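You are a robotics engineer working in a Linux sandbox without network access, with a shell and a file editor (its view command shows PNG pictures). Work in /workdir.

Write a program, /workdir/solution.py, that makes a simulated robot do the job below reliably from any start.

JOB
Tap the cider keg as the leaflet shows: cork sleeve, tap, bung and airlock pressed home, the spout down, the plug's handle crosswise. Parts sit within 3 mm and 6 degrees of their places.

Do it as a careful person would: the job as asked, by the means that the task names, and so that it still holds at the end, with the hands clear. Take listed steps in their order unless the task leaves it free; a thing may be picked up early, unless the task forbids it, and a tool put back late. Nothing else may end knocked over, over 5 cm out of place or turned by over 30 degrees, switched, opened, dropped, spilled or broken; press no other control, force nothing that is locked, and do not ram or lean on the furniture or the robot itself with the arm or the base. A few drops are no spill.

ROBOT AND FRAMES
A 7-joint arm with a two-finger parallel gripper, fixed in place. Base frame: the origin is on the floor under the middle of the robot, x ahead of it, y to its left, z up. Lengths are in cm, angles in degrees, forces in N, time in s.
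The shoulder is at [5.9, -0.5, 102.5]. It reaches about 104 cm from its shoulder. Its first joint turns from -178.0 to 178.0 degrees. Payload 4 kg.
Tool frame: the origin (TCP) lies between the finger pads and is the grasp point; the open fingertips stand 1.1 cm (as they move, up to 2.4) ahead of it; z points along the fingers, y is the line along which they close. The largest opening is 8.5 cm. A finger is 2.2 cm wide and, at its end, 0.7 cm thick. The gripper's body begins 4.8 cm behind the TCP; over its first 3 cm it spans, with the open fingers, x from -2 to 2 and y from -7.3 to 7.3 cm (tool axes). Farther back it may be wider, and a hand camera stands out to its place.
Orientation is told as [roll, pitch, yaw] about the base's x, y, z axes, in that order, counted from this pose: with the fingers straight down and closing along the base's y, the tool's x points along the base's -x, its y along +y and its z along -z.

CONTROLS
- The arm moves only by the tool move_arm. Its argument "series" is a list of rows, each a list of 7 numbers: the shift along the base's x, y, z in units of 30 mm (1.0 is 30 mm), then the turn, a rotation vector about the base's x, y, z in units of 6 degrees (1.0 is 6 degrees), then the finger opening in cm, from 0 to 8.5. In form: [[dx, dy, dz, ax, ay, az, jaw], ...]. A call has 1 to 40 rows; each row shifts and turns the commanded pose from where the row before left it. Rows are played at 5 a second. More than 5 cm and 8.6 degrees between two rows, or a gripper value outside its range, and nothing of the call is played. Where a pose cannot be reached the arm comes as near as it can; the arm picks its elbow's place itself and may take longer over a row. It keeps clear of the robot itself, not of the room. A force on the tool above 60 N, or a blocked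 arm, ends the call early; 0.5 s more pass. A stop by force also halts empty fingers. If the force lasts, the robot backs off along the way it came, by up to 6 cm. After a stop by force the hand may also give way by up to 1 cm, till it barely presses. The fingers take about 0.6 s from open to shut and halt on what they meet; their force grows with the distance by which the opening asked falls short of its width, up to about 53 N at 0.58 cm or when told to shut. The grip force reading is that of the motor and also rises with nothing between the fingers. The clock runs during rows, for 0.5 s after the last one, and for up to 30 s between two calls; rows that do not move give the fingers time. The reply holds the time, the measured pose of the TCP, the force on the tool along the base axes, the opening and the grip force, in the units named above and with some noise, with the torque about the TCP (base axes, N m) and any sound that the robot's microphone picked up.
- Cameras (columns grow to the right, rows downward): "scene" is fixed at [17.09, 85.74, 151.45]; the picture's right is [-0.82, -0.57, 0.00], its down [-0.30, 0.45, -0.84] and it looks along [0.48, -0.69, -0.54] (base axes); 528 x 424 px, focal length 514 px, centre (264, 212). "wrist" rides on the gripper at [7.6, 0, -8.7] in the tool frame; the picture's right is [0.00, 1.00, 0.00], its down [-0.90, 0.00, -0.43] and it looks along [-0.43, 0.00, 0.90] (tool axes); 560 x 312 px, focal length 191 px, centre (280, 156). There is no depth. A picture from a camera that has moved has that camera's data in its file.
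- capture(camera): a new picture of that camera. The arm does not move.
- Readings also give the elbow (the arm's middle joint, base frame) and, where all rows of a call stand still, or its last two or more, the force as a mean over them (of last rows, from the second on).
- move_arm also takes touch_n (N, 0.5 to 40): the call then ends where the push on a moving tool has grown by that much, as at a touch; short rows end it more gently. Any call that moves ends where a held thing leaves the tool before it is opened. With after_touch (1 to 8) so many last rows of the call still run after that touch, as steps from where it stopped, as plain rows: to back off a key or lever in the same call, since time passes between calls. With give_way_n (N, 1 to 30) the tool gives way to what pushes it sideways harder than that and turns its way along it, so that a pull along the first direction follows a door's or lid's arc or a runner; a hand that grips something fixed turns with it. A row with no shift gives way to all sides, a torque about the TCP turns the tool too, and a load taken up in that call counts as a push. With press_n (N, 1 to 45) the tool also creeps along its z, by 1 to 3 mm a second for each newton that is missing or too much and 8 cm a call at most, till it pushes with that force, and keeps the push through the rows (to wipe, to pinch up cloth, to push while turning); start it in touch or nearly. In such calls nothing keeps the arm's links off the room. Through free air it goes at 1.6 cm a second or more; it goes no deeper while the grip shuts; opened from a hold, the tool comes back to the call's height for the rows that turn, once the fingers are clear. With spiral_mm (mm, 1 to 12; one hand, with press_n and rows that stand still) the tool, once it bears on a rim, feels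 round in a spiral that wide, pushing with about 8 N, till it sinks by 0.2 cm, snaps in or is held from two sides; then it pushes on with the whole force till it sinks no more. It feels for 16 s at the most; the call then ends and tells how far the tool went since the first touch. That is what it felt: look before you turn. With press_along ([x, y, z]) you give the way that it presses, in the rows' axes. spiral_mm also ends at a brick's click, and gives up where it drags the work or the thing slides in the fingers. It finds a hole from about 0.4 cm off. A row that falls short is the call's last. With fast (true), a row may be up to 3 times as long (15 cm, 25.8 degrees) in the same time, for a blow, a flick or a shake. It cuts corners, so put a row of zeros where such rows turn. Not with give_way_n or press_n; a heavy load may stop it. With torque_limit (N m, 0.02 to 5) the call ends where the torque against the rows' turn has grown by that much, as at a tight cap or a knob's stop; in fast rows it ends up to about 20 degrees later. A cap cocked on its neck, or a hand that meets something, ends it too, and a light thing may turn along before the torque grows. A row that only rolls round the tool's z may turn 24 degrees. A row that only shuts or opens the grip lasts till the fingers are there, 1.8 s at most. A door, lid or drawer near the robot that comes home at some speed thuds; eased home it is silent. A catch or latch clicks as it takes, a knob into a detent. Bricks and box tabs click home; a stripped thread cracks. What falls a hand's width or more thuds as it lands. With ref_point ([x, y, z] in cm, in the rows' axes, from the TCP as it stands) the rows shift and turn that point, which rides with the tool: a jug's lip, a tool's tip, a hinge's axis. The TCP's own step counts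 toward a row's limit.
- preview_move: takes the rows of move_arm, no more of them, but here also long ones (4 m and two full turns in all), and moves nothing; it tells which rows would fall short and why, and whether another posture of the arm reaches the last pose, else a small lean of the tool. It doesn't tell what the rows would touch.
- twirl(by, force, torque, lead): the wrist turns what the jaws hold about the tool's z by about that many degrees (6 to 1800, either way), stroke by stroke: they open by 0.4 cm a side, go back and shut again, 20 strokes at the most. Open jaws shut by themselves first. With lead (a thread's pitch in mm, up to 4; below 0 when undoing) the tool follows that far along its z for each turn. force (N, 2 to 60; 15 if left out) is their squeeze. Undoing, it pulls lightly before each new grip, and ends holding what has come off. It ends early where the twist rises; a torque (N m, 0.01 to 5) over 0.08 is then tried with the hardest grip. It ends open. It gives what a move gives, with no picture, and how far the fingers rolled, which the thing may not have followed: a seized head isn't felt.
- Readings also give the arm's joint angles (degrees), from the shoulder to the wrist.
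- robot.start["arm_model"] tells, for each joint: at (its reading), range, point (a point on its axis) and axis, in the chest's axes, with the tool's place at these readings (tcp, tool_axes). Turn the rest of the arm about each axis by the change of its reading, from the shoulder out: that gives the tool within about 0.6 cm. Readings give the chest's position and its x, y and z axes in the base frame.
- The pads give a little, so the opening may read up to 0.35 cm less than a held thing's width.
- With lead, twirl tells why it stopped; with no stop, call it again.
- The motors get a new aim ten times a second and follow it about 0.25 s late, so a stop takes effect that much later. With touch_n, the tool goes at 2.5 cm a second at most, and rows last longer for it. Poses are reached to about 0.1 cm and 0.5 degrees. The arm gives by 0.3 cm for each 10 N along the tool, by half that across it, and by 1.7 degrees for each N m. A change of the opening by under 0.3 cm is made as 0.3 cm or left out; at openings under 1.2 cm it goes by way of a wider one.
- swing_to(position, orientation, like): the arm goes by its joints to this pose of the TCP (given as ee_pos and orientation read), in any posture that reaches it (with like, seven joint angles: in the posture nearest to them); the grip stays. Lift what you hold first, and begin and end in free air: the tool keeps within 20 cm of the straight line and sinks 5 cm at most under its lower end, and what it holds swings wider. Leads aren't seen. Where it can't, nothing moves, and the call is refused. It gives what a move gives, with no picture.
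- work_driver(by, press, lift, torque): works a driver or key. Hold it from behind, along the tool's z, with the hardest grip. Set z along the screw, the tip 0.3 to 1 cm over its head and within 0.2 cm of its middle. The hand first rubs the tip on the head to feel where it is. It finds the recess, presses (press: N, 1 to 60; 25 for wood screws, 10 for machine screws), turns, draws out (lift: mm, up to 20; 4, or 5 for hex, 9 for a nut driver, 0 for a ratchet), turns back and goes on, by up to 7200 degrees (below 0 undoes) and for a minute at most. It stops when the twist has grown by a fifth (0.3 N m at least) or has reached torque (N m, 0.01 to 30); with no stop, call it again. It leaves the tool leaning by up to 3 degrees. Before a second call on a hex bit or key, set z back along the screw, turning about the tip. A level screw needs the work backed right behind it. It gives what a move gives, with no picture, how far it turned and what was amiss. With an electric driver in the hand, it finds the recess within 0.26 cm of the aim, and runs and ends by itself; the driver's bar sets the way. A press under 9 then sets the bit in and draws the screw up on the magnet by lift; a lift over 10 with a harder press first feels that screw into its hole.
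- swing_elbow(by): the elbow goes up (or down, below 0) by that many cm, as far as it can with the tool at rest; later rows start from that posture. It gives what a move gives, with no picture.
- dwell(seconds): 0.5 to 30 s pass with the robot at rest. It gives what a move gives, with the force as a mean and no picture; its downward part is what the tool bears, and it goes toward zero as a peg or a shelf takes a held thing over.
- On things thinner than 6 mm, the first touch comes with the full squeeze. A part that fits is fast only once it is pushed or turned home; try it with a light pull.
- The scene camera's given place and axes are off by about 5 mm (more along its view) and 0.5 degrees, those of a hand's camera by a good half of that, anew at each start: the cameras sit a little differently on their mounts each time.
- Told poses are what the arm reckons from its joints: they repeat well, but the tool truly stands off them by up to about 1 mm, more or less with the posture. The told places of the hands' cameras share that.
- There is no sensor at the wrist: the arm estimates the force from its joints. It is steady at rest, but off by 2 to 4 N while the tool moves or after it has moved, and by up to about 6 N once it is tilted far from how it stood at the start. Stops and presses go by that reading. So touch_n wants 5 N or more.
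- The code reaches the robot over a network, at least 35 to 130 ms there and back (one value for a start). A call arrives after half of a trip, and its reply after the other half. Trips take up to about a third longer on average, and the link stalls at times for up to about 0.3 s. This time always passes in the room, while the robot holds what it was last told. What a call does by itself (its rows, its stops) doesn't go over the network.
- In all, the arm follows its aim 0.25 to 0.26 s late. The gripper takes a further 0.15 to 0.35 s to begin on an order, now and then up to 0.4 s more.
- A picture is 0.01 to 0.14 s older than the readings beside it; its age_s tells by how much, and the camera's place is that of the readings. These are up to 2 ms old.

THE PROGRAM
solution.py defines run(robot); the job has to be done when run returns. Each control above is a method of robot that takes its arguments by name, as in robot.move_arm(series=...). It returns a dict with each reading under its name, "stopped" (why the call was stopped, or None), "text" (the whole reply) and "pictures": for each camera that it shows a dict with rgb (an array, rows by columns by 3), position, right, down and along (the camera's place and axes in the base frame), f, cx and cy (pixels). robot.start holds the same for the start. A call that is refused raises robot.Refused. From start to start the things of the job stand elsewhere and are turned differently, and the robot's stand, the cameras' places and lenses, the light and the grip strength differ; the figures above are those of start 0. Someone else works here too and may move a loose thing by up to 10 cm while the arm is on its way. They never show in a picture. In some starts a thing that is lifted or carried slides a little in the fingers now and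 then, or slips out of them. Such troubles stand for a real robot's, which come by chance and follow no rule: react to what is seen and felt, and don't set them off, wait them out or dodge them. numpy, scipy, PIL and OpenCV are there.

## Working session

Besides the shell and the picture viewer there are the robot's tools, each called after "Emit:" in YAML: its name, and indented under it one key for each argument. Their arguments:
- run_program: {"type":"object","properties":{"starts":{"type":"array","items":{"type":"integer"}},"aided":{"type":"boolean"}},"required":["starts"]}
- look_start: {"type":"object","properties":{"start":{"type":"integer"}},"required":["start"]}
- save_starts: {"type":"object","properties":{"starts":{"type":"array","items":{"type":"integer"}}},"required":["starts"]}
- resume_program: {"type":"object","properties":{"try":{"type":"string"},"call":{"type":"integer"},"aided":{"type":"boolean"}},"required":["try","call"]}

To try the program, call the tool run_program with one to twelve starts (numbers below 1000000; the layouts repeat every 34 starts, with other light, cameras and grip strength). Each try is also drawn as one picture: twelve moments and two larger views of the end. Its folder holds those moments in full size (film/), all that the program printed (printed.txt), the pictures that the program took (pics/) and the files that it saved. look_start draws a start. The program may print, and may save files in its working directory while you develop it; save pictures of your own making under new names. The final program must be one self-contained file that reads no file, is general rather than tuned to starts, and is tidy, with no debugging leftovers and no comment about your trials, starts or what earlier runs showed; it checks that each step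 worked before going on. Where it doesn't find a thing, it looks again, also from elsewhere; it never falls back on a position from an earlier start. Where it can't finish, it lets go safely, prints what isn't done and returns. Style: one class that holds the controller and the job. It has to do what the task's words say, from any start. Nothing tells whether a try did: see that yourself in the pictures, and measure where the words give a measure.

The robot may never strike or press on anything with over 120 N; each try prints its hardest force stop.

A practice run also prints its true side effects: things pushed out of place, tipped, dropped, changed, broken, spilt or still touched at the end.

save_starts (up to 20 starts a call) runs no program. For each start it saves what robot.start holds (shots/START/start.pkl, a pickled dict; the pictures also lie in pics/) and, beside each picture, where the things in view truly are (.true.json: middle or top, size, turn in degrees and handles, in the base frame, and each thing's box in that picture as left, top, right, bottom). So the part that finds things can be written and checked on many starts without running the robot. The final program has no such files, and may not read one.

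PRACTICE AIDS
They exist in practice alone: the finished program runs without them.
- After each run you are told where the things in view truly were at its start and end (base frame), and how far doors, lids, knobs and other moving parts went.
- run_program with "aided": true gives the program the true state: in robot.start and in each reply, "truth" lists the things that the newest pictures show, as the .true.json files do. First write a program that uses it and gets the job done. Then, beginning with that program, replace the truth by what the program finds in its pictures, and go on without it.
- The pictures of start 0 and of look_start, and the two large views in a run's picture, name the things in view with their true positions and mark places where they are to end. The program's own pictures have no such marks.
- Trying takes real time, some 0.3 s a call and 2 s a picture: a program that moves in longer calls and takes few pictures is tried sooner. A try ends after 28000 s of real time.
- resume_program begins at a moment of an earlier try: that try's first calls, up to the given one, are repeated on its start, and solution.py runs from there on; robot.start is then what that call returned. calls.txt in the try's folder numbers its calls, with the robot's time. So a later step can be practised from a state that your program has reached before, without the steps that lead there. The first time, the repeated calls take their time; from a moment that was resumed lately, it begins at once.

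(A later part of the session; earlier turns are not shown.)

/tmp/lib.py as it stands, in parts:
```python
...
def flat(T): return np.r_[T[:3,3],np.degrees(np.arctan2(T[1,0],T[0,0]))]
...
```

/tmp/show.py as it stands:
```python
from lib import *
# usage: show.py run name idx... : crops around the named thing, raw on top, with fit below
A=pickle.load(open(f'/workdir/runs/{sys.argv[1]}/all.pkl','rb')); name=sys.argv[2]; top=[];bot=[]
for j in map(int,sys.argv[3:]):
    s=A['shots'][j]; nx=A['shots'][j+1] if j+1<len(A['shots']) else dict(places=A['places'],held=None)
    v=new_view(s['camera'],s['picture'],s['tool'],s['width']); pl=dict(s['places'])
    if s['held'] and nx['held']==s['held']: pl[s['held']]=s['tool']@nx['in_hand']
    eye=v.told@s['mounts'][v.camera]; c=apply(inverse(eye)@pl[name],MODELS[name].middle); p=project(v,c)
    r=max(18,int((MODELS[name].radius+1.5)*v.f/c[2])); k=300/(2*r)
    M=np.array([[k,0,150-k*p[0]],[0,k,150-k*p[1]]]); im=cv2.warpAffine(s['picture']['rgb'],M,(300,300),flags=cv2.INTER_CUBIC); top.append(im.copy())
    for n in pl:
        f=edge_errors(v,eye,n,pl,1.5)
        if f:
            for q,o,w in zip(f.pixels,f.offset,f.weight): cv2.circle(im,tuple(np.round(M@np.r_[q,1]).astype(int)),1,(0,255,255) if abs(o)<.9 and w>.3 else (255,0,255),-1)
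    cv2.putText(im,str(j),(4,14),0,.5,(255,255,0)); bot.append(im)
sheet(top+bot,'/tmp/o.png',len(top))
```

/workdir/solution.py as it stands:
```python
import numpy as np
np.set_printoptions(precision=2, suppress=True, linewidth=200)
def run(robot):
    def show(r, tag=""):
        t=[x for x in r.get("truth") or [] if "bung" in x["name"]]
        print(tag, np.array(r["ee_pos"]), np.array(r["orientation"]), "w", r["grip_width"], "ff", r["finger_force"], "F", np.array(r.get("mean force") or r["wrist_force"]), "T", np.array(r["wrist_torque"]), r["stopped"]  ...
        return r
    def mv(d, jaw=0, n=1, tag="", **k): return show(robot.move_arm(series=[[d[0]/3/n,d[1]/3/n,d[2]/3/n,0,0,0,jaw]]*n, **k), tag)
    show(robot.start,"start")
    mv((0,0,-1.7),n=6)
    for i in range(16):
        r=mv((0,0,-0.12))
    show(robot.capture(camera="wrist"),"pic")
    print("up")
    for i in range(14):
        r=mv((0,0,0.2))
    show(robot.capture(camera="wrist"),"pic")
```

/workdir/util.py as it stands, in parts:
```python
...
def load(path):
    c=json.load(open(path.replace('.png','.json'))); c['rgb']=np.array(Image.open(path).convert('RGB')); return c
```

Emit:
resume_program:
  try: "014_start0"
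  call: 174
  aided: true

```text
start 0: the program crashed; ended at 314 s after 18 calls; force stops 0; side effects: keg bung is still touched; picture: runs/015_start0/film.png
truly, at the start (base frame, cm): tap plug middle [67.9, 18.7, 76.5], turned 30.0 degrees; cork sleeve middle [51.5, 25.6, 76.4], turned -90.0 degrees; wooden tap middle [52.3, 15.6, 78.1], turned -90.0 degrees; wooden bung middle [58.7, 37.9, 75.7], turned -142.0 degrees; white airlock middle [66.3, 11.9, 75.6], turned -178.0 degrees
truly, at the end (base frame, cm): tap plug middle [52.9, -2.1, 85.8], turned -90.0 degrees; cork sleeve middle [58.9, -2.0, 84.0], turned -90.0 degrees; wooden tap middle [53.9, -2.0, 83.5], turned -90.0 degrees; wooden bung middle [69.4, -2.0, 95.9], turned -139.0 degrees; white airlock middle [66.3, 11.9, 75.6], turned -178.0 degrees; fittings board middle [53.8, 19.6, 75.7], turned -90.0 degrees
.    -1.6 -179.9] w 4.02 ff 52.5 F [1.6 1.1 1.6] T [-0.3   0.2   0.08]   
 [69.46 -2.08 98.94] [  -1.    -1.5 -179.9] w 4.02 ff 52.9 F [2.3 0.8 1.9] T [-0.29  0.23 -0.01]   
 [69.47 -2.07 98.82] [  -1.    -1.6 -179.9] w 4.02 ff 52.8 F [2.4 1.1 2.2] T [-0.2   0.29 -0.05]   
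 [69.47 -2.08 98.67] [  -1.    -1.6 -179.9] w 4.02 ff 52.6 F [1.9 0.8 2.1] T [-0.27  0.16  0.06]   
 [69.44 -2.07 98.56] [  -1.    -1.6 -179.9] w 4.02 ff 52.9 F [2.1 1.3 2.1] T [-0.21  0.12  0.05]   
 [69.44 -2.07 98.52] [  -1.    -1.5 -179.9] w 4.02 ff 52.9 F [2.3 1.1 2.3] T [-0.23  0.31  0.11]   
 [69.43 -2.07 98.52] [  -1.    -1.4 -179.9] w 4.02 ff 53.5 F [1.9 1.1 4.5] T [-0.23  0.31  0.1 ]   
 [69.43 -2.07 98.52] [  -1.    -1.3 -179.9] w 4.02 ff 53.2 F [1.1 1.3 5.7] T [-0.26  0.23  0.09]   
 [69.43 -2.07 98.51] [  -1.    -1.2 -179.9] w 4.02 ff 52.4 F [0.8 1.2 7. ] T [-0.24  0.26  0.1 ]   
 [69.44 -2.09 98.46] [  -1.    -1.2 -179.9] w 4.02 ff 53.1 F [0.4 1.2 8.7] T [-0.23  0.33  0.09]   
 [69.44 -2.09 98.45] [  -1.    -1.3 -179.9] w 4.02 ff 52.8 F [ 0.9  1.  10.1] T [-0.21  0.5   0.08]   
 [69.44 -2.09 98.45] [  -1.    -1.2 -179.9] w 4.02 ff 52.6 F [ 1.   1.2 11.1] T [-0.23  0.5   0.11]   
 [69.44 -2.09 98.45] [  -1.    -1.2 -179.9] w 4.02 ff 52.9 F [ 0.2  1.2 13.6] T [-0.23  0.48  0.09]   
 [69.44 -2.09 98.45] [  -1.    -1.1 -179.9] w 4.02 ff 52.9 F [-0.1  1.1 15. ] T [-0.23  0.53  0.08]   
 [69.44 -2.09 98.45] [  -1.    -1.1 -179.9] w 4.02 ff 52.5 F [-0.3  1.3 16.2] T [-0.26  0.57  0.07]   
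 [69.44 -2.09 98.45] [  -1.    -1.  -179.9] w 4.02 ff 53.1 F [-0.8  1.3 17.8] T [-0.25  0.54  0.08]   
 [69.44 -2.09 98.45] [  -1.    -1.  -179.9] w 4.02 ff 52.7 F [-1.3  1.1 18.9] T [-0.21  0.49  0.08]   
Traceback (most recent call last):
  File "solution.py", line 13, in run
    show(robot.capture(camera="wrist"),"pic")
    ~~~~^^^^^^^^^^^^^^^^^^^^^^^^^^^^^^^^^^^^^
  File "solution.py", line 6, in show
    print(tag, np.array(r["ee_pos"]), np.array(r["orientation"]), "w", r["grip_width"], "ff", r["finger_force"], "F", np.array(r.get("mean force") or r["wrist_force"]), "T", np.array(r["wrist_torque"]), r["stopped"] or "", r.get("heard") or "", {k:v for k,v in t[0].items() if k not in("name","box")} if t and tag=="pic" else "")
                        ~^^^^^^^^^^
KeyError: 'ee_pos'
```

```bash
cd /workdir; cat > /tmp/exphead.py <<'EOF'
import numpy as np
np.set_printoptions(precision=2, suppress=True, linewidth=200)
def run(robot):
    def pic(name="bung", cam="wrist"):
        r=robot.capture(camera=cam)
        print("pic",[{k:v for k,v in t.items() if k not in("box",)} for t in r.get("truth") or [] if name in t["name"]])
    def show(r, tag=""):
        print(tag, np.array(r["ee_pos"]), np.array(r["orientation"]), "w", r["grip_width"], "F", np.array(r.get("mean force") or r["wrist_force"]), (r["stopped"] or "")[:40], r.get("heard") or "")
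        return r
    def mv(d, jaw=0, n=1, tag="", rot=(0,0,0), **k): return show(robot.move_arm(series=[[d[0]/3/n,d[1]/3/n,d[2]/3/n,rot[0]/6/n,rot[1]/6/n,rot[2]/6/n,jaw]]*n, **k), tag)
EOF
cat /tmp/exphead.py - > solution.py <<'EOF'
    mv((0,0,-2.1),n=6)
    for i in range(12): mv((0,0,-0.2))
    pic()
    print("up")
    for i in range(10): mv((0,0,0.35))
    pic()
EOF
```

```text
(no output)
```

Emit:
resume_program:
  try: "014_start0"
  call: 174
  aided: true

```text
start 0: the program ran to its end; ended at 318 s after 25 calls; force stops 0; side effects: keg bung is still touched; picture: runs/016_start0/film.png
truly, at the start (base frame, cm): tap plug middle [67.9, 18.7, 76.5], turned 30.0 degrees; cork sleeve middle [51.5, 25.6, 76.4], turned -90.0 degrees; wooden tap middle [52.3, 15.6, 78.1], turned -90.0 degrees; wooden bung middle [58.7, 37.9, 75.7], turned -142.0 degrees; white airlock middle [66.3, 11.9, 75.6], turned -178.0 degrees
truly, at the end (base frame, cm): tap plug middle [52.9, -2.1, 85.8], turned -90.0 degrees; cork sleeve middle [58.9, -2.0, 84.0], turned -90.0 degrees; wooden tap middle [53.9, -2.0, 83.5], turned -90.0 degrees; wooden bung middle [69.4, -2.0, 97.5], turned -139.0 degrees; white airlock middle [66.3, 11.9, 75.6], turned -178.0 degrees; fittings board middle [53.8, 19.6, 75.7], turned -90.0 degrees
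 [69.46 -2.08 98.57] [  -1.    -1.6 -179.9] w 4.02 F [1.9 1.  1.3]  
 [69.45 -2.08 98.52] [  -1.    -1.5 -179.9] w 4.02 F [2.5 0.6 2.4]  
 [69.45 -2.07 98.49] [  -1.    -1.3 -179.9] w 4.02 F [1.6 0.6 5.4]  
 [69.44 -2.07 98.46] [  -1.    -1.2 -179.9] w 4.02 F [1.2 0.5 8.2]  
 [69.44 -2.07 98.46] [  -1.    -1.2 -179.9] w 4.02 F [1.2 0.6 9.9]  
 [69.44 -2.07 98.46] [  -1.    -1.2 -179.9] w 4.02 F [ 0.9  0.5 11.4]  
 [69.44 -2.07 98.46] [  -1.    -1.2 -179.9] w 4.02 F [ 0.5  0.5 14.7]  
 [69.44 -2.07 98.46] [  -0.9   -1.1 -179.9] w 4.02 F [-0.7  0.8 17.3]  
 [69.43 -2.07 98.46] [  -0.9   -0.9 -179.9] w 4.02 F [-1.2  0.7 19.9]  
 [69.43 -2.06 98.46] [  -0.9   -0.8 -179.9] w 4.02 F [-1.7  0.6 22.5]  
 [69.43 -2.06 98.44] [  -0.8   -0.7 -179.8] w 4.02 F [-2.2  0.4 24.5]  
 [69.47 -2.03 98.29] [  -0.8   -0.6 -179.7] w 4.02 F [-2.9  0.9 25.9]  
 [69.49 -2.06 98.1 ] [  -0.8   -0.6 -179.7] w 4.02 F [-3.4  0.2 25.3]  
pic [{'name': 'wooden bung', 'centre': [69.4, -2.0, 95.9], 'size': [4.0, 4.0, 3.4], 'yaw': -139.0, 'tilt': 0, 'foot_top_z': [94.1, 97.6]}]
up
 [69.49 -2.07 98.1 ] [  -0.8   -0.7 -179.7] w 4.02 F [-1.1  0.7 20. ]  
 [69.49 -2.07 98.1 ] [  -0.9   -0.8 -179.7] w 4.02 F [-0.3  0.7 16.9]  
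 [69.5  -2.07 98.1 ] [  -0.9   -0.9 -179.7] w 4.02 F [ 1.   0.8 11.9]  
 [69.5  -2.07 98.1 ] [  -1.    -1.  -179.8] w 4.02 F [1.5 0.7 8.1]  
 [69.47 -2.1  98.11] [  -1.    -1.4 -179.9] w 4.02 F [2.  0.7 4. ]  
 [69.48 -2.12 98.26] [  -1.    -1.5 -179.9] w 4.02 F [1.6 0.1 1.3]  
 [69.49 -2.13 98.69] [  -1.    -1.5 -179.9] w 4.02 F [ 1.9 -0.4  0.6]  
 [69.48 -2.1  99.  ] [  -1.    -1.6 -179.9] w 4.02 F [ 1.1 -0.8  0. ]  
 [69.49 -2.11 99.39] [  -1.    -1.5 -179.9] w 4.02 F [ 1.  -1.1 -0.3]  
 [69.5  -2.12 99.69] [  -1.    -1.5 -179.9] w 4.02 F [ 0.4 -1.  -0.4]  
pic [{'name': 'wooden bung', 'centre': [69.4, -2.0, 97.5], 'size': [4.0, 4.0, 3.4], 'yaw': -139.0, 'tilt': 1, 'foot_top_z': [95.7, 99.2]}]
```

```bash
cd /workdir; cat runs/016_start0/printed.txt | cut -c1-260
```

```text
 [69.46 -2.08 98.57] [  -1.    -1.6 -179.9] w 4.02 F [1.9 1.  1.3]  
 [69.45 -2.08 98.52] [  -1.    -1.5 -179.9] w 4.02 F [2.5 0.6 2.4]  
 [69.45 -2.07 98.49] [  -1.    -1.3 -179.9] w 4.02 F [1.6 0.6 5.4]  
 [69.44 -2.07 98.46] [  -1.    -1.2 -179.9] w 4.02 F [1.2 0.5 8.2]  
 [69.44 -2.07 98.46] [  -1.    -1.2 -179.9] w 4.02 F [1.2 0.6 9.9]  
 [69.44 -2.07 98.46] [  -1.    -1.2 -179.9] w 4.02 F [ 0.9  0.5 11.4]  
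 [69.44 -2.07 98.46] [  -1.    -1.2 -179.9] w 4.02 F [ 0.5  0.5 14.7]  
 [69.44 -2.07 98.46] [  -0.9   -1.1 -179.9] w 4.02 F [-0.7  0.8 17.3]  
 [69.43 -2.07 98.46] [  -0.9   -0.9 -179.9] w 4.02 F [-1.2  0.7 19.9]  
 [69.43 -2.06 98.46] [  -0.9   -0.8 -179.9] w 4.02 F [-1.7  0.6 22.5]  
 [69.43 -2.06 98.44] [  -0.8   -0.7 -179.8] w 4.02 F [-2.2  0.4 24.5]  
 [69.47 -2.03 98.29] [  -0.8   -0.6 -179.7] w 4.02 F [-2.9  0.9 25.9]  
 [69.49 -2.06 98.1 ] [  -0.8   -0.6 -179.7] w 4.02 F [-3.4  0.2 25.3]  
pic [{'name': 'wooden bung', 'centre': [69.4, -2.0, 95.9], 'size': [4.0, 4.0, 3.4], 'yaw': -139.0, 'tilt': 0, 'foot_top_z': [94.1, 97.6]}]
up
 [69.49 -2.07 98.1 ] [  -0.8   -0.7 -179.7] w 4.02 F [-1.1  0.7 20. ]  
 [69.49 -2.07 98.1 ] [  -0.9   -0.8 -179.7] w 4.02 F [-0.3  0.7 16.9]  
 [69.5  -2.07 98.1 ] [  -0.9   -0.9 -179.7] w 4.02 F [ 1.   0.8 11.9]  
 [69.5  -2.07 98.1 ] [  -1.    -1.  -179.8] w 4.02 F [1.5 0.7 8.1]  
 [69.47 -2.1  98.11] [  -1.    -1.4 -179.9] w 4.02 F [2.  0.7 4. ]  
 [69.48 -2.12 98.26] [  -1.    -1.5 -179.9] w 4.02 F [1.6 0.1 1.3]  
 [69.49 -2.13 98.69] [  -1.    -1.5 -179.9] w 4.02 F [ 1.9 -0.4  0.6]  
 [69.48 -2.1  99.  ] [  -1.    -1.6 -179.9] w 4.02 F [ 1.1 -0.8  0. ]  
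 [69.49 -2.11 99.39] [  -1.    -1.5 -179.9] w 4.02 F [ 1.  -1.1 -0.3]  
 [69.5  -2.12 99.69] [  -1.    -1.5 -179.9] w 4.02 F [ 0.4 -1.  -0.4]  
pic [{'name': 'wooden bung', 'centre': [69.4, -2.0, 97.5], 'size': [4.0, 4.0, 3.4], 'yaw': -139.0, 'tilt': 1, 'foot_top_z': [95.7, 99.2]}]
```

```bash
cd /workdir; cat /tmp/exphead.py - > solution.py <<'EOF'
    mv((0,0,-2.1),n=6)
    for i in range(3): mv((0,0,-0.2))
    mv((0,0,0.5)); mv((0,0,0),jaw=5.4,n=4); mv((0,0,3),jaw=5.4,n=3); r=mv((0,0,0),jaw=1.7,n=4,rot=(1,1.5,0))
    pic()
    p=r["ee_pos"]; mv((69.42-p[0],-2.02-p[1],100.1-p[2]),jaw=1.7,n=4)
    for i in range(20):
        r=mv((0,0,-0.3),jaw=1.7)
        if i%4==3: pic()
        if r["stopped"] or r.get("heard"): break
    pic()
EOF
```

```text
(no output)
```

Emit:
resume_program:
  try: "014_start0"
  call: 174
  aided: true

```text
start 0: the program ran to its end; ended at 323 s after 31 calls; force stops 0; side effects: keg bung is still touched; picture: runs/017_start0/film.png
truly, at the start (base frame, cm): tap plug middle [67.9, 18.7, 76.5], turned 30.0 degrees; cork sleeve middle [51.5, 25.6, 76.4], turned -90.0 degrees; wooden tap middle [52.3, 15.6, 78.1], turned -90.0 degrees; wooden bung middle [58.7, 37.9, 75.7], turned -142.0 degrees; white airlock middle [66.3, 11.9, 75.6], turned -178.0 degrees
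truly, at the end (base frame, cm): tap plug middle [52.9, -2.1, 85.8], turned -90.0 degrees; cork sleeve middle [58.9, -2.0, 84.0], turned -90.0 degrees; wooden tap middle [53.9, -2.0, 83.5], turned -90.0 degrees; wooden bung middle [69.4, -2.0, 95.9], turned -138.0 degrees; white airlock middle [66.3, 11.9, 75.6], turned -178.0 degrees; fittings board middle [53.8, 19.6, 75.7], turned -90.0 degrees
] w 4.02 F [1.6 0.6 5.4]  
 [69.44 -2.07 98.46] [  -1.    -1.2 -179.9] w 4.02 F [1.2 0.5 8.2]  
 [69.45 -2.07 98.47] [  -1.    -1.5 -179.9] w 4.02 F [3.  0.9 2.3]  
 [69.44 -2.07 98.47] [  -1.    -1.5 -179.9] w 5.42 F [3.1  0.87 1.77]  
 [ 69.41  -2.12 101.54] [  -1.    -1.5 -179.9] w 5.42 F [ 2.4  0.6 -0.2]  
 [ 69.43  -2.08 101.54] [  -1.5   -3.1 -179.9] w 1.64 F [ 1.2 -2.6  0.3]  
pic [{'name': 'wooden bung', 'centre': [69.4, -2.0, 95.9], 'size': [4.0, 4.0, 3.4], 'yaw': -139.0, 'tilt': 5, 'foot_top_z': [93.9, 97.8]}]
 [ 69.45  -1.97 100.13] [  -1.5   -3.  -179.9] w 1.64 F [ 1.2 -2.7  2.4]  
 [69.49 -2.04 99.98] [  -1.5   -2.9 -179.9] w 1.68 F [ 0.1 -2.1  4. ]  
 [69.51 -2.08 99.96] [  -1.7   -2.7 -179.9] w 1.68 F [-1.  -2.3  7.3]  
 [69.5  -2.08 99.95] [  -1.6   -2.4 -179.9] w 1.68 F [-1.1 -2.2 10.9]  
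 [69.49 -2.08 99.95] [  -1.6   -2.2 -179.9] w 1.68 F [-2.  -2.2 14.9]  
pic [{'name': 'wooden bung', 'centre': [69.4, -2.0, 95.9], 'size': [4.0, 4.0, 3.4], 'yaw': -138.0, 'tilt': 2, 'foot_top_z': [94.1, 97.6]}]
 [69.48 -2.08 99.94] [  -1.6   -2.  -179.9] w 1.68 F [-3.9 -2.3 18.6]  
 [69.48 -2.09 99.94] [  -1.6   -1.9 -179.9] w 1.68 F [-4.3 -2.2 21. ]  
 [69.47 -2.09 99.93] [  -1.6   -1.7 -179.9] w 1.68 F [-4.6 -2.2 24.9]  
 [69.46 -2.09 99.93] [  -1.6   -1.5 -179.9] w 1.68 F [-5.9 -2.4 28.3]  
pic [{'name': 'wooden bung', 'centre': [69.4, -2.0, 95.9], 'size': [4.0, 4.0, 3.4], 'yaw': -138.0, 'tilt': 2, 'foot_top_z': [94.1, 97.6]}]
 [69.43 -2.1  99.92] [  -1.7   -1.3 -179.9] w 1.68 F [-7.5 -2.3 31.2]  
 [69.42 -2.1  99.92] [  -1.7   -1.1 -179.9] w 1.68 F [-8.1 -2.6 35.2]  
 [69.42 -2.11 99.91] [  -1.7   -1.  -179.9] w 1.68 F [-8.8 -2.5 39. ]  
 [69.42 -2.1  99.91] [  -1.7   -0.9 -179.9] w 1.72 F [-11.2  -3.1  42.6]  
pic [{'name': 'wooden bung', 'centre': [69.4, -2.0, 95.9], 'size': [4.0, 4.0, 3.4], 'yaw': -138.0, 'tilt': 2, 'foot_top_z': [94.1, 97.6]}]
 [69.41 -2.1  99.91] [  -1.7   -0.8 -180. ] w 1.72 F [-12.4  -2.9  46.3]  
 [69.41 -2.1  99.91] [  -1.6   -0.6 -180. ] w 1.72 F [-13.6  -3.1  50.2]  
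 [69.41 -2.11 99.9 ] [  -1.6   -0.5 -179.9] w 1.72 F [-14.8  -3.1  54.2]  
 [69.54 -2.14 99.91] [  -1.5   -0.3 -180. ] w 1.64 F [-0.7 -0.3  3.2] stopped in row 1: the arm was blocked (h 
pic [{'name': 'wooden bung', 'centre': [69.4, -2.0, 95.9], 'size': [4.0, 4.0, 3.4], 'yaw': -138.0, 'tilt': 2, 'foot_top_z': [94.1, 97.6]}]
pic [{'name': 'wooden bung', 'centre': [69.4, -2.0, 95.9], 'size': [4.0, 4.0, 3.4], 'yaw': -138.0, 'tilt': 2, 'foot_top_z': [94.1, 97.6]}]
```

```bash
cd /workdir; cat /tmp/exphead.py - > solution.py <<'EOF'
    r=mv((0,0,-1.5),n=6)
    def to(z,rot=0,**k):
        global p
        return robot.move_arm(series=[[(69.44-p[0])/3/4,(-2.06-p[1])/3/4,(z-p[2])/3/4,0,0,rot/6/4,0]]*4,**k)
    global p
    p=r["ee_pos"]
    for i in range(20):
        r=to(99.2,rot=-10); p=r["ee_pos"]
        r=to(97.6); p=r["ee_pos"]; show(r)
        if r.get("heard"): break
        r=to(99.2); p=r["ee_pos"]
    pic()
EOF
```

```text
(no output)
```

Emit:
resume_program:
  try: "014_start0"
  call: 174
  aided: true

```text
start 0: the program ran to its end; ended at 383 s after 62 calls; force stops 0; side effects: keg bung is still touched; picture: runs/018_start0/film.png
truly, at the start (base frame, cm): tap plug middle [67.9, 18.7, 76.5], turned 30.0 degrees; cork sleeve middle [51.5, 25.6, 76.4], turned -90.0 degrees; wooden tap middle [52.3, 15.6, 78.1], turned -90.0 degrees; wooden bung middle [58.7, 37.9, 75.7], turned -142.0 degrees; white airlock middle [66.3, 11.9, 75.6], turned -178.0 degrees
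truly, at the end (base frame, cm): tap plug middle [52.9, -2.1, 85.8], turned -90.0 degrees; cork sleeve middle [58.9, -2.0, 84.0], turned -90.0 degrees; wooden tap middle [53.9, -2.0, 83.5], turned -90.0 degrees; wooden bung middle [69.4, -2.0, 96.3], turned -180.0 degrees; white airlock middle [66.3, 11.9, 75.6], turned -178.0 degrees; fittings board middle [53.8, 19.6, 75.7], turned -90.0 degrees
 [69.46 -2.07 99.22] [  -1.    -1.6 -179.9] w 4.02 F [1.5 0.9 1.8]  
 [69.46 -2.08 98.46] [ -1.   -1.1 170. ] w 4.02 F [-0.6 -1.6 14.6]  
 [69.42 -2.06 98.47] [ -1.1  -1.2 159.8] w 4.02 F [-1.7  0.8 12.8]  
 [69.43 -2.12 98.89] [ -0.5  -1.2 150.9] w 3.82 F [-3.  -3.5 14.2]  
 [69.43 -2.14 98.74] [ -0.7  -0.7 140.6] w 3.98 F [-4.5 -4.9 19.5]  
 [69.37 -2.1  98.6 ] [ -0.6  -0.7 130. ] w 3.98 F [-7.2 -8.3 19.3]  
 [69.4  -2.08 98.51] [ -0.2  -1.1 119.5] w 3.82 F [-8.3 -7.5 15.6]  
 [69.4  -2.06 98.49] [  0.2  -1.  111.2] w 3.71 F [ -8.9 -10.5  10.9]  
 [69.4  -1.84 98.53] [  0.7  -1.3 101.2] w 3.94 F [-9.7 -5.7  4.3]  
 [69.47 -2.08 98.62] [ 0.6 -1.4 90.9] w 4.02 F [-10.7  -2.6   2. ]  
 [69.43 -2.05 98.78] [ 0.3 -1.3 80. ] w 3.94 F [-10.1  -3.2   4.1]  
 [69.48 -1.84 98.83] [-0.1 -1.4 69.6] w 3.71 F [-10.4  -0.6   6.7]  
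 [69.43 -2.03 98.86] [-0.2 -2.  62.4] w 3.78 F [-10.7   3.1  14.7]  
 [69.4  -2.07 98.69] [-0.4 -1.8 51.2] w 3.98 F [-14.    3.5  20.3]  
 [69.55 -1.98 98.59] [-0.1 -2.  40.8] w 4.02 F [-6.7  5.4 16.6]  
 [69.31 -2.13 98.57] [-0.2 -1.7 29.7] w 3.82 F [-11.7   4.1  14.6]  
 [69.53 -2.05 98.58] [-0.1 -1.4 21.6] w 3.67 F [-7.1  4.1 10.8]  
 [69.54 -2.06 98.59] [-0.2 -1.6 12. ] w 3.86 F [-3.2  1.8  6.5]  
 [69.25 -2.08 98.62] [-0.3 -1.1  1.2] w 4.02 F [-7.2  2.5  4. ]  
 [69.63 -2.09 98.66] [-0.3 -1.6 -9.9] w 3.94 F [0.4 0.5 3.7]  
 [69.3  -2.04 98.75] [ -0.4  -1.4 -20.2] w 3.74 F [-0.6  5.8  5.4]  
pic [{'name': 'wooden bung', 'centre': [69.4, -2.0, 96.3], 'size': [4.0, 4.0, 3.4], 'yaw': -180.0, 'tilt': 1, 'foot_top_z': [94.6, 98.1]}]
```

```bash
cd /workdir; sed -i 's/(r\["stopped"\] or "")\[:40\]/"Tz", r["wrist_torque"][2], (r["stopped"] or "")[:40]/; s/print("pic",.*/print("pic",[(t["centre"],t["yaw"],t["tilt"]) for t in r.get("truth") or [] if name in t["name"]])/' /tmp/exphead.py; cat /tmp/exphead.py - > solution.py <<'EOF'
    mv((0,0,0),rot=(0,0,-41),n=8); r=mv((0,0,0),rot=(1,1.5,0))
    p=r["ee_pos"]; mv((69.44-p[0],-2.05-p[1],0)); pic()
    for i in range(22):
        r=mv((0,0,-0.25))
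        if r.get("heard"): break
    pic()
EOF
```

```text
(no output)
```

Emit:
resume_program:
  try: "014_start0"
  call: 174
  aided: true

```text
start 0: the program ran to its end; ended at 321 s after 27 calls; force stops 0; side effects: keg bung is still touched; picture: runs/019_start0/film.png
truly, at the start (base frame, cm): tap plug middle [67.9, 18.7, 76.5], turned 30.0 degrees; cork sleeve middle [51.5, 25.6, 76.4], turned -90.0 degrees; wooden tap middle [52.3, 15.6, 78.1], turned -90.0 degrees; wooden bung middle [58.7, 37.9, 75.7], turned -142.0 degrees; white airlock middle [66.3, 11.9, 75.6], turned -178.0 degrees
truly, at the end (base frame, cm): tap plug middle [52.9, -2.1, 85.8], turned -90.0 degrees; cork sleeve middle [58.9, -2.0, 84.0], turned -90.0 degrees; wooden tap middle [53.9, -2.0, 83.5], turned -90.0 degrees; wooden bung middle [69.4, -2.1, 96.4], turned 180.0 degrees; white airlock middle [66.3, 11.9, 75.6], turned -178.0 degrees; fittings board middle [53.8, 19.6, 75.7], turned -90.0 degrees
 [ 69.47  -2.12 100.77] [ -1.   -1.4 139. ] w 4.02 F [ 2.1 -1.1  0.6] Tz -0.15  
 [ 69.43  -2.09 100.65] [ -0.6  -3.2 139.1] w 4.02 F [ 1.4 -1.4  0.9] Tz -0.08  
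 [ 69.5   -2.04 100.72] [ -0.6  -3.2 139.1] w 4.02 F [ 1.  -0.9  0.7] Tz -0.05  
pic [([69.4, -1.9, 98.1], -179.0, 3)]
 [ 69.5   -2.02 100.45] [ -0.6  -3.2 139.1] w 4.02 F [ 1.1 -2.2  0.1] Tz 0.09  
 [ 69.46  -2.03 100.25] [ -0.6  -3.2 139.1] w 4.02 F [ 0.8 -1.7  0.8] Tz 0.25  
 [69.48 -2.02 99.98] [ -0.6  -3.2 139.1] w 4.02 F [ 1.  -1.1  0.5] Tz 0.02  
 [69.47 -2.02 99.76] [ -0.6  -3.2 139.1] w 4.02 F [ 0.7 -1.4  0.1] Tz -0.04  
 [69.48 -2.04 99.73] [ -0.8  -3.1 139.1] w 4.02 F [ 0.6 -1.8  4. ] Tz -0.14  
 [69.47 -2.04 99.73] [ -0.9  -3.1 139.1] w 4.02 F [ 0.6 -1.7  6.6] Tz -0.13  
 [69.51 -2.09 99.72] [ -1.   -3.  139.1] w 4.02 F [ 0.7 -2.2  9.1] Tz -0.1  
 [69.55 -2.15 99.63] [ -1.1  -2.7 139.1] w 4.02 F [ 0.7 -2.8 12.6] Tz 0.04  
 [69.54 -2.16 99.62] [ -1.2  -2.6 139. ] w 4.02 F [ 1.  -2.9 13.8] Tz 0.02  
 [69.53 -2.24 99.17] [ -0.9  -2.5 139.4] w 4.02 F [ 2.2 -4.4 12.1] Tz 0.32  
 [69.51 -2.24 99.13] [ -1.   -2.4 139.4] w 4.02 F [ 1.9 -4.  15.3] Tz 0.29  
 [69.51 -2.24 99.13] [ -1.   -2.3 139.5] w 4.02 F [ 1.  -3.9 18.5] Tz 0.3  
 [69.5  -2.22 99.08] [ -1.1  -2.2 139.4] w 3.98 F [ 0.2 -3.9 21. ] Tz 0.3  
 [69.49 -2.22 99.04] [ -1.1  -2.2 139.5] w 3.98 F [-1.3 -4.5 23.4] Tz 0.4  
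 [69.48 -2.19 98.91] [ -1.   -2.3 139.4] w 3.98 F [-2.4 -3.3 24.9] Tz 0.2  
 [69.48 -2.22 98.64] [ -1.   -2.4 139.4] w 3.98 F [-2.7 -2.9 24.6] Tz 0.07  
 [69.46 -2.2  98.46] [ -1.   -2.3 139.3] w 3.98 F [-2.1 -2.6 24.8] Tz 0.36  
 [69.49 -2.2  98.22] [ -1.   -2.4 139.4] w 3.98 F [-3.  -2.4 24.7] Tz 0.29  
 [69.48 -2.22 97.97] [ -1.   -2.3 139.3] w 3.98 F [-4.3 -2.8 24.8] Tz 0.25  
 [69.51 -2.22 97.82] [ -1.   -2.3 139.3] w 3.98 F [-3.9 -3.4 25.2] Tz 0.19  
 [69.51 -2.22 97.77] [ -1.2  -2.2 139.3] w 3.98 F [-4.9 -3.5 28.3] Tz 0.18  
 [69.51 -2.22 97.77] [ -1.2  -2.1 139.3] w 3.98 F [-5.4 -3.3 30.9] Tz 0.19  
pic [([69.4, -2.1, 96.4], 180.0, 1)]
```

```bash
cd /workdir; cat /tmp/exphead.py - > solution.py <<'EOF'
    mv((0,0,0),rot=(0,0,-41),n=8); r=mv((0,0,0),rot=(-0.8,-1.7,0))
    p=r["ee_pos"]; mv((69.44-p[0],-2.08-p[1],0)); pic()
    for i in range(9):
        r=mv((0,0,-0.3))
    pic()
    for i in range(3): mv((0,0,0.4))
    pic()
    mv((0,0,0),jaw=5.4,n=4); mv((0,0,3),jaw=5.4,n=3); r=mv((0,0,0),jaw=1.7,n=4)
    pic()
    p=r["ee_pos"]; mv((69.42-p[0],-2.02-p[1],101.0-p[2]),jaw=1.7,n=4)
    for i in range(20):
        r=mv((0,0,-0.3),jaw=1.7)
        if r["stopped"] or r.get("heard"): break
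    pic()
EOF
```

```text
(no output)
```

Emit:
resume_program:
  try: "014_start0"
  call: 174
  aided: true

```text
start 0: the program ran to its end; ended at 329 s after 36 calls; force stops 0; side effects: keg bung is still touched; picture: runs/020_start0/film.png
truly, at the start (base frame, cm): tap plug middle [67.9, 18.7, 76.5], turned 30.0 degrees; cork sleeve middle [51.5, 25.6, 76.4], turned -90.0 degrees; wooden tap middle [52.3, 15.6, 78.1], turned -90.0 degrees; wooden bung middle [58.7, 37.9, 75.7], turned -142.0 degrees; white airlock middle [66.3, 11.9, 75.6], turned -178.0 degrees
truly, at the end (base frame, cm): tap plug middle [52.9, -2.1, 85.8], turned -90.0 degrees; cork sleeve middle [58.9, -2.0, 84.0], turned -90.0 degrees; wooden tap middle [53.9, -2.0, 83.5], turned -90.0 degrees; wooden bung middle [69.4, -2.0, 95.9], turned 180.0 degrees; white airlock middle [66.3, 11.9, 75.6], turned -178.0 degrees; fittings board middle [53.8, 19.6, 75.7], turned -90.0 degrees
.46  -2.09 100.71] [ -1.2   0.2 139. ] w 4.02 F [ 1.5 -1.2  0.5] Tz -0.02  
pic [([69.5, -2.0, 98.1], -179.0, 1)]
 [ 69.42  -2.1  100.4 ] [ -1.2   0.2 139. ] w 4.02 F [ 1.3 -2.7 -0.2] Tz -0.04  
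 [ 69.41  -2.11 100.08] [ -1.2   0.2 139. ] w 4.02 F [ 0.8 -1.9  0.1] Tz 0.19  
 [69.43 -2.09 99.89] [ -1.2   0.2 139. ] w 4.02 F [ 0.5 -1.2  0.3] Tz 0.07  
 [69.37 -2.13 99.76] [ -1.1   0.2 138.8] w 4.02 F [-1.3 -1.2  3.4] Tz -0.07  
 [69.36 -2.12 99.69] [ -1.2   0.2 138.8] w 4.02 F [-2.6 -0.8  6.1] Tz -0.04  
 [69.36 -2.12 99.62] [ -1.2   0.3 138.8] w 4.02 F [-2.7 -1.1  9.8] Tz -0.12  
 [69.34 -2.13 99.57] [ -1.3   0.4 138.8] w 4.02 F [-2.9 -1.2 12.8] Tz -0.25  
 [69.34 -2.1  99.18] [ -1.3   0.4 138.8] w 4.02 F [-4.3 -0.7 12.3] Tz -0.06  
 [69.33 -2.1  99.17] [ -1.4   0.5 138.8] w 4.02 F [-5.5 -0.6 15.4] Tz -0.07  
pic [([69.4, -2.0, 96.5], -180.0, 1)]
 [69.34 -2.1  99.17] [ -1.3   0.4 138.8] w 4.02 F [-4.5 -0.5 11.9] Tz -0.05  
 [69.35 -2.1  99.17] [ -1.2   0.3 138.8] w 4.02 F [-3.1 -0.6  6.8] Tz -0.06  
 [69.36 -2.1  99.17] [ -1.1   0.2 138.8] w 4.02 F [-2.9 -1.   2.2] Tz -0.07  
pic [([69.4, -2.0, 96.5], -180.0, 1)]
 [69.45 -2.07 99.28] [ -1.5   0.3 139.1] w 5.42 F [-0.71 -0.83  1.66] Tz -0.03  
 [ 69.4   -2.11 102.22] [ -1.5   0.3 139.1] w 5.42 F [ 2.2 -2.3  1.1] Tz -0.02  
 [ 69.4   -2.11 102.23] [ -1.5   0.3 139.1] w 1.64 F [ 2.01 -2.17  1.07] Tz -0.02  
pic [([69.4, -2.0, 96.5], 180.0, 1)]
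 [ 69.43  -2.   101.  ] [ -1.5   0.3 139.1] w 1.64 F [ 1.  -3.3  0.8] Tz 0.06  
 [ 69.44  -2.   100.7 ] [ -1.5   0.3 139.1] w 1.64 F [ 0.6 -3.   2.4] Tz -0.09  
 [ 69.42  -2.   100.64] [ -1.5   0.3 139.1] w 1.64 F [ 1.  -2.7  5.6] Tz -0.08  
 [ 69.4   -1.99 100.62] [ -1.5   0.4 139.1] w 1.64 F [ 0.6 -2.5  7.9] Tz -0.07  
 [ 69.34  -2.02 100.61] [ -1.6   0.5 139.1] w 1.68 F [-0.1 -2.6 11.3] Tz -0.05  
 [ 69.34  -2.02 100.61] [ -1.6   0.5 139.1] w 1.68 F [-2.1 -3.  15.7] Tz -0.05  
 [ 69.34  -2.02 100.6 ] [ -1.6   0.5 139.1] w 1.68 F [-3.6 -2.3 19.4] Tz -0.07  
 [ 69.32  -2.   100.51] [ -1.7   0.7 139.1] w 1.68 F [-4.1 -2.9 22.4] Tz -0.08  
 [ 69.33  -2.   100.46] [ -1.7   0.7 139.1] w 1.68 F [-5.4 -2.2 25.2] Tz 0.01  
 [ 69.32  -1.99 100.44] [ -1.8   0.8 139.1] w 1.68 F [-6.3 -2.1 29.2] Tz -0.04  
 [ 69.33  -2.   100.41] [ -1.8   0.8 139.1] w 1.68 F [-6.6 -1.8 31.5] Tz -0.04  
 [ 69.33  -1.98 100.37] [ -1.8   0.9 139.1] w 1.68 F [-7.3 -1.6 35.2] Tz -0.04  
 [69.33 -1.98 99.97] [ -1.8   0.9 139.1] w 1.68 F [-7.  -0.6 34.4] Tz 0.2  snap
pic [([69.4, -2.0, 95.9], 180.0, 2)]
```

```bash
cd /workdir; head -22 runs/020_start0/printed.txt | cut -c1-260
```

```text
 [ 69.47  -2.12 100.77] [ -1.   -1.4 139. ] w 4.02 F [ 2.1 -1.1  0.6] Tz -0.15  
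 [ 69.45  -2.08 100.67] [ -1.2   0.2 139. ] w 4.02 F [ 1.5 -1.2  0.2] Tz -0.1  
 [ 69.46  -2.09 100.71] [ -1.2   0.2 139. ] w 4.02 F [ 1.5 -1.2  0.5] Tz -0.02  
pic [([69.5, -2.0, 98.1], -179.0, 1)]
 [ 69.42  -2.1  100.4 ] [ -1.2   0.2 139. ] w 4.02 F [ 1.3 -2.7 -0.2] Tz -0.04  
 [ 69.41  -2.11 100.08] [ -1.2   0.2 139. ] w 4.02 F [ 0.8 -1.9  0.1] Tz 0.19  
 [69.43 -2.09 99.89] [ -1.2   0.2 139. ] w 4.02 F [ 0.5 -1.2  0.3] Tz 0.07  
 [69.37 -2.13 99.76] [ -1.1   0.2 138.8] w 4.02 F [-1.3 -1.2  3.4] Tz -0.07  
 [69.36 -2.12 99.69] [ -1.2   0.2 138.8] w 4.02 F [-2.6 -0.8  6.1] Tz -0.04  
 [69.36 -2.12 99.62] [ -1.2   0.3 138.8] w 4.02 F [-2.7 -1.1  9.8] Tz -0.12  
 [69.34 -2.13 99.57] [ -1.3   0.4 138.8] w 4.02 F [-2.9 -1.2 12.8] Tz -0.25  
 [69.34 -2.1  99.18] [ -1.3   0.4 138.8] w 4.02 F [-4.3 -0.7 12.3] Tz -0.06  
 [69.33 -2.1  99.17] [ -1.4   0.5 138.8] w 4.02 F [-5.5 -0.6 15.4] Tz -0.07  
pic [([69.4, -2.0, 96.5], -180.0, 1)]
 [69.34 -2.1  99.17] [ -1.3   0.4 138.8] w 4.02 F [-4.5 -0.5 11.9] Tz -0.05  
 [69.35 -2.1  99.17] [ -1.2   0.3 138.8] w 4.02 F [-3.1 -0.6  6.8] Tz -0.06  
 [69.36 -2.1  99.17] [ -1.1   0.2 138.8] w 4.02 F [-2.9 -1.   2.2] Tz -0.07  
pic [([69.4, -2.0, 96.5], -180.0, 1)]
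 [69.45 -2.07 99.28] [ -1.5   0.3 139.1] w 5.42 F [-0.71 -0.83  1.66] Tz -0.03  
 [ 69.4   -2.11 102.22] [ -1.5   0.3 139.1] w 5.42 F [ 2.2 -2.3  1.1] Tz -0.02  
 [ 69.4   -2.11 102.23] [ -1.5   0.3 139.1] w 1.64 F [ 2.01 -2.17  1.07] Tz -0.02  
pic [([69.4, -2.0, 96.5], 180.0, 1)]
```

```bash
cd /workdir; cat > /tmp/t.py <<'EOF'
from lib import *
for n in (0,35,36,38):
    A=pickle.load(open(f'/workdir/runs/014_start{n}/all.pkl','rb')); print(n,'keg',flat(A['places']['keg']))
    for nm in ('sleeve','bung','airlock','plug','wooden tap'):
        L=[]
        for s in A['shots']:
            for t in s['truth'] or []:
                if nm in t['name']:
                    v=(t['yaw'],t.get('tilt'),t['centre'][2])
                    if not L or L[-1]!=v: L.append(v)
        print('  ',nm,L[:2],'...',L[-5:])
EOF
cd /tmp; python t.py; python show.py 014_start0 bung 21 22 23 24 25
```

```text
0 keg [69.4  -1.98 73.9  -0.04]
   sleeve [(-90.0, 90, 76.4), (-93.0, 88, 81.3)] ... [(-90.0, 90, 76.4), (-93.0, 88, 81.3), (-90.0, 93, 84.0), (-90.0, 90, 84.0)]
   bung [(-142.0, 0, 75.7), (-142.0, 1, 80.7)] ... [(-142.0, 1, 80.7), (-138.0, 2, 99.1), (-139.0, 2, 95.9), (-140.0, 5, 95.9), (-141.0, 2, 95.9)]
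   airlock [(-178.0, 88, 75.6), (-178.0, 88, 80.5)] ... [(-178.0, 88, 75.6), (-178.0, 88, 80.5), (-121.0, 6, 102.6), (-121.0, 2, 99.3)]
   plug [(30.0, 0, 76.5), (30.0, 1, 81.3)] ... [(30.0, 0, 76.5), (30.0, 1, 81.3), (-90.0, 2, 89.5), (-90.0, 1, 85.8)]
   wooden tap [(-90.0, 90, 78.1), (-90.0, 90, 82.9)] ... [(-90.0, 90, 78.1), (-90.0, 90, 82.9), (-90.0, 90, 83.6), (-90.0, 90, 83.5)]
35 keg [49.55 12.99 74.03  0.01]
   sleeve [(-96.0, 90, 76.4), (-95.0, 90, 81.3)] ... [(-96.0, 90, 76.4), (-95.0, 90, 81.3), (-90.0, 92, 84.1), (-90.0, 90, 84.0)]
   bung [(152.0, 0, 75.7)] ... [(152.0, 0, 75.7)]
   airlock [(172.0, 88, 75.6)] ... [(172.0, 88, 75.6)]
   plug [(2.0, 95, 75.0)] ... [(2.0, 95, 75.0)]
   wooden tap [(-96.0, 90, 78.1), (-95.0, 90, 83.1)] ... [(-96.0, 90, 78.1), (-95.0, 90, 83.1), (-91.0, 90, 83.6), (-90.0, 90, 83.5)]
36 keg [49.35 23.16 74.03  0.1 ]
   sleeve [(-86.0, 90, 76.4), (-85.0, 90, 76.3)] ... [(-86.0, 90, 76.4), (-85.0, 90, 76.3), (-86.0, 90, 81.1), (-88.0, 92, 84.1), (-90.0, 90, 84.0)]
   bung [(2.0, 0, 75.7), (2.0, 2, 80.7)] ... [(68.0, 7, 98.3), (68.0, 7, 95.9), (67.0, 4, 95.9), (67.0, 11, 95.8), (68.0, 5, 95.9)]
   airlock [(3.0, 88, 75.6), (5.0, 88, 80.5)] ... [(3.0, 88, 75.6), (5.0, 88, 80.5), (101.0, 3, 102.8), (101.0, 5, 101.9), (101.0, 5, 99.3)]
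   plug [(80.0, 0, 76.5), (81.0, 0, 81.5)] ... [(81.0, 0, 81.5), (90.0, 1, 89.7), (90.0, 16, 89.1), (90.0, 1, 89.2), (91.0, 2, 86.4)]
   wooden tap [(-86.0, 90, 78.1), (-85.0, 90, 82.9)] ... [(-86.0, 90, 78.1), (-85.0, 90, 82.9), (-91.0, 92, 83.5), (-90.0, 90, 83.5)]
38 keg [59.52 17.93 74.    0.23]
   sleeve [(-67.0, 90, 76.4), (-66.0, 88, 81.3)] ... [(-67.0, 90, 76.4), (-66.0, 88, 81.3), (-90.0, 93, 84.1), (-90.0, 90, 84.0)]
   bung [(-126.0, 0, 75.7)] ... [(-126.0, 0, 75.7)]
   airlock [(-104.0, 88, 75.6)] ... [(-104.0, 88, 75.6)]
   plug [(51.0, 0, 76.5), (51.0, 0, 81.3)] ... [(90.0, 1, 89.2), (90.0, 1, 89.1), (90.0, 1, 89.0), (90.0, 1, 89.2), (90.0, 4, 89.2)]
   wooden tap [(-67.0, 90, 78.1), (-67.0, 90, 83.0)] ... [(-67.0, 90, 78.1), (-67.0, 90, 83.0), (-89.0, 88, 83.8), (-89.0, 91, 83.9), (-90.0, 90, 83.5)]
```

View /tmp/o.png

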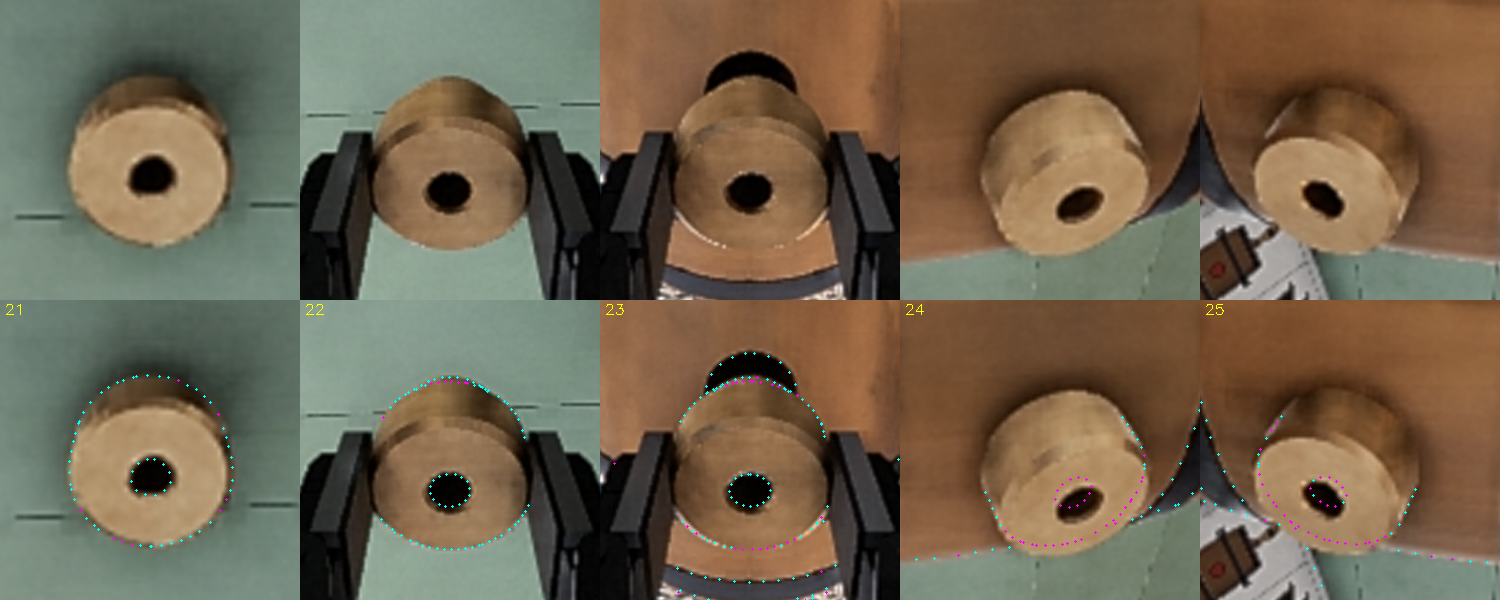

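```bash
cd /workdir; cat /tmp/exphead.py - > solution.py <<'EOF'
    r=mv((0,0,0),rot=(0.8,1.5,0))
    global p
    p=r["ee_pos"]
    def to(z,rot=0,n=4,**k):
        global p
        r=robot.move_arm(series=[[(69.44-p[0])/3/n,(-2.06-p[1])/3/n,(z-p[2])/3/n,0,0,rot/6/n,0]]*n,**k); p=r["ee_pos"]; return r
    to(100.7,rot=-11)
    for i in range(20):
        to(100.7,rot=10)
        r=to(98.6,n=8,touch_n=6); print(-150+10*(i+1), np.array(r["ee_pos"]), r["orientation"], r["grip_width"], r["wrist_force"][2])
        r=to(100.7)
        if r["ee_pos"][2]<100.5: print("held"); to(100.7); to(100.7)
    pic()
EOF
```

```text
(no output)
```

Emit:
resume_program:
  try: "014_start0"
  call: 174
  aided: true

```text
start 0: the program ran to its end; ended at 396 s after 63 calls; force stops 0; side effects: keg bung is still touched; picture: runs/021_start0/film.png
truly, at the start (base frame, cm): tap plug middle [67.9, 18.7, 76.5], turned 30.0 degrees; cork sleeve middle [51.5, 25.6, 76.4], turned -90.0 degrees; wooden tap middle [52.3, 15.6, 78.1], turned -90.0 degrees; wooden bung middle [58.7, 37.9, 75.7], turned -142.0 degrees; white airlock middle [66.3, 11.9, 75.6], turned -178.0 degrees
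truly, at the end (base frame, cm): tap plug middle [52.9, -2.1, 85.8], turned -90.0 degrees; cork sleeve middle [58.9, -2.0, 84.0], turned -90.0 degrees; wooden tap middle [53.9, -2.0, 83.5], turned -90.0 degrees; wooden bung middle [69.7, -2.1, 98.3], turned 33.0 degrees; white airlock middle [66.3, 11.9, 75.6], turned -178.0 degrees; fittings board middle [53.8, 19.6, 75.7], turned -90.0 degrees
 [ 69.41  -2.11 100.73] [  -1.7   -2.9 -179.9] w 4.02 F [0.9 0.4 2. ] Tz 0.05  
-140 [69.41 -2.14 98.67] [-1.6, -2.9, 179.0] 4.02 0.7
-130 [69.41 -2.08 98.53] [-1.5, -3.0, -170.9] 4.02 1.6
-120 [69.42 -2.07 98.51] [-1.5, -3.0, -161.0] 4.02 1.2
-110 [69.41 -2.05 98.61] [-1.6, -2.9, -151.2] 4.02 1.8
-100 [69.35 -1.98 99.75] [-1.8, -3.0, -141.0] 3.98 2.9
-90 [69.43 -2.11 99.75] [-1.3, -2.9, -130.7] 3.98 0.6
-80 [69.45 -2.02 99.72] [-1.4, -2.9, -121.0] 3.98 0.5
-70 [69.42 -1.97 99.65] [-1.5, -3.0, -111.2] 3.98 -0.2
-60 [69.49 -2.03 99.69] [-1.4, -3.0, -101.0] 3.94 1.6
-50 [69.47 -1.92 99.62] [-1.5, -2.8, -91.1] 3.71 1.3
-40 [69.39 -2.07 99.64] [-1.3, -3.0, -81.1] 3.71 1.2
-30 [69.38 -2.01 99.58] [-1.4, -3.1, -71.2] 3.71 1.7
-20 [69.34 -2.1  99.59] [-1.4, -3.1, -61.1] 3.71 2.1
-10 [69.42 -2.07 99.82] [-1.2, -3.4, -51.1] 3.71 0.2
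0 [69.42 -2.09 99.79] [-1.6, -3.1, -40.9] 3.71 0.6
10 [69.4  -2.08 99.74] [-1.7, -3.0, -31.1] 3.71 2.6
20 [69.43 -2.07 99.69] [-1.6, -3.3, -21.1] 3.71 0.5
30 [69.34 -2.11 99.67] [-1.4, -2.9, -11.1] 3.71 2.6
40 [69.35 -2.08 99.65] [-1.7, -3.0, -1.2] 3.71 1.0
50 [69.37 -2.02 99.64] [-1.7, -3.0, 8.9] 3.71 3.4
pic [([69.7, -2.1, 98.3], 33.0, 14)]
```

```bash
cd /workdir; cat /tmp/exphead.py - > solution.py <<'EOF'
    r=mv((0,0,0),rot=(-0.9,-1.5,0))
    global p
    p=r["ee_pos"]
    def to(z,rot=0,n=4,**k):
        global p
        r=robot.move_arm(series=[[(69.43-p[0])/3/n,(-2.05-p[1])/3/n,(z-p[2])/3/n,0,0,rot/6/n,0]]*n,**k); p=r["ee_pos"]; return r
    for i in range(24):
        to(100.7,rot=8)
        r=to(98.9,n=8,touch_n=6); print(-139+8*(i+1), np.array(r["ee_pos"]), r["orientation"], r["grip_width"], r["wrist_force"][2], (r["stopped"] or "")[:20], end=" "); pic()
        r=to(100.7)
        if r["ee_pos"][2]<100.5: print("held",r["wrist_force"]); to(100.7); to(100.7)
    pic()
EOF
```

```text
(no output)
```

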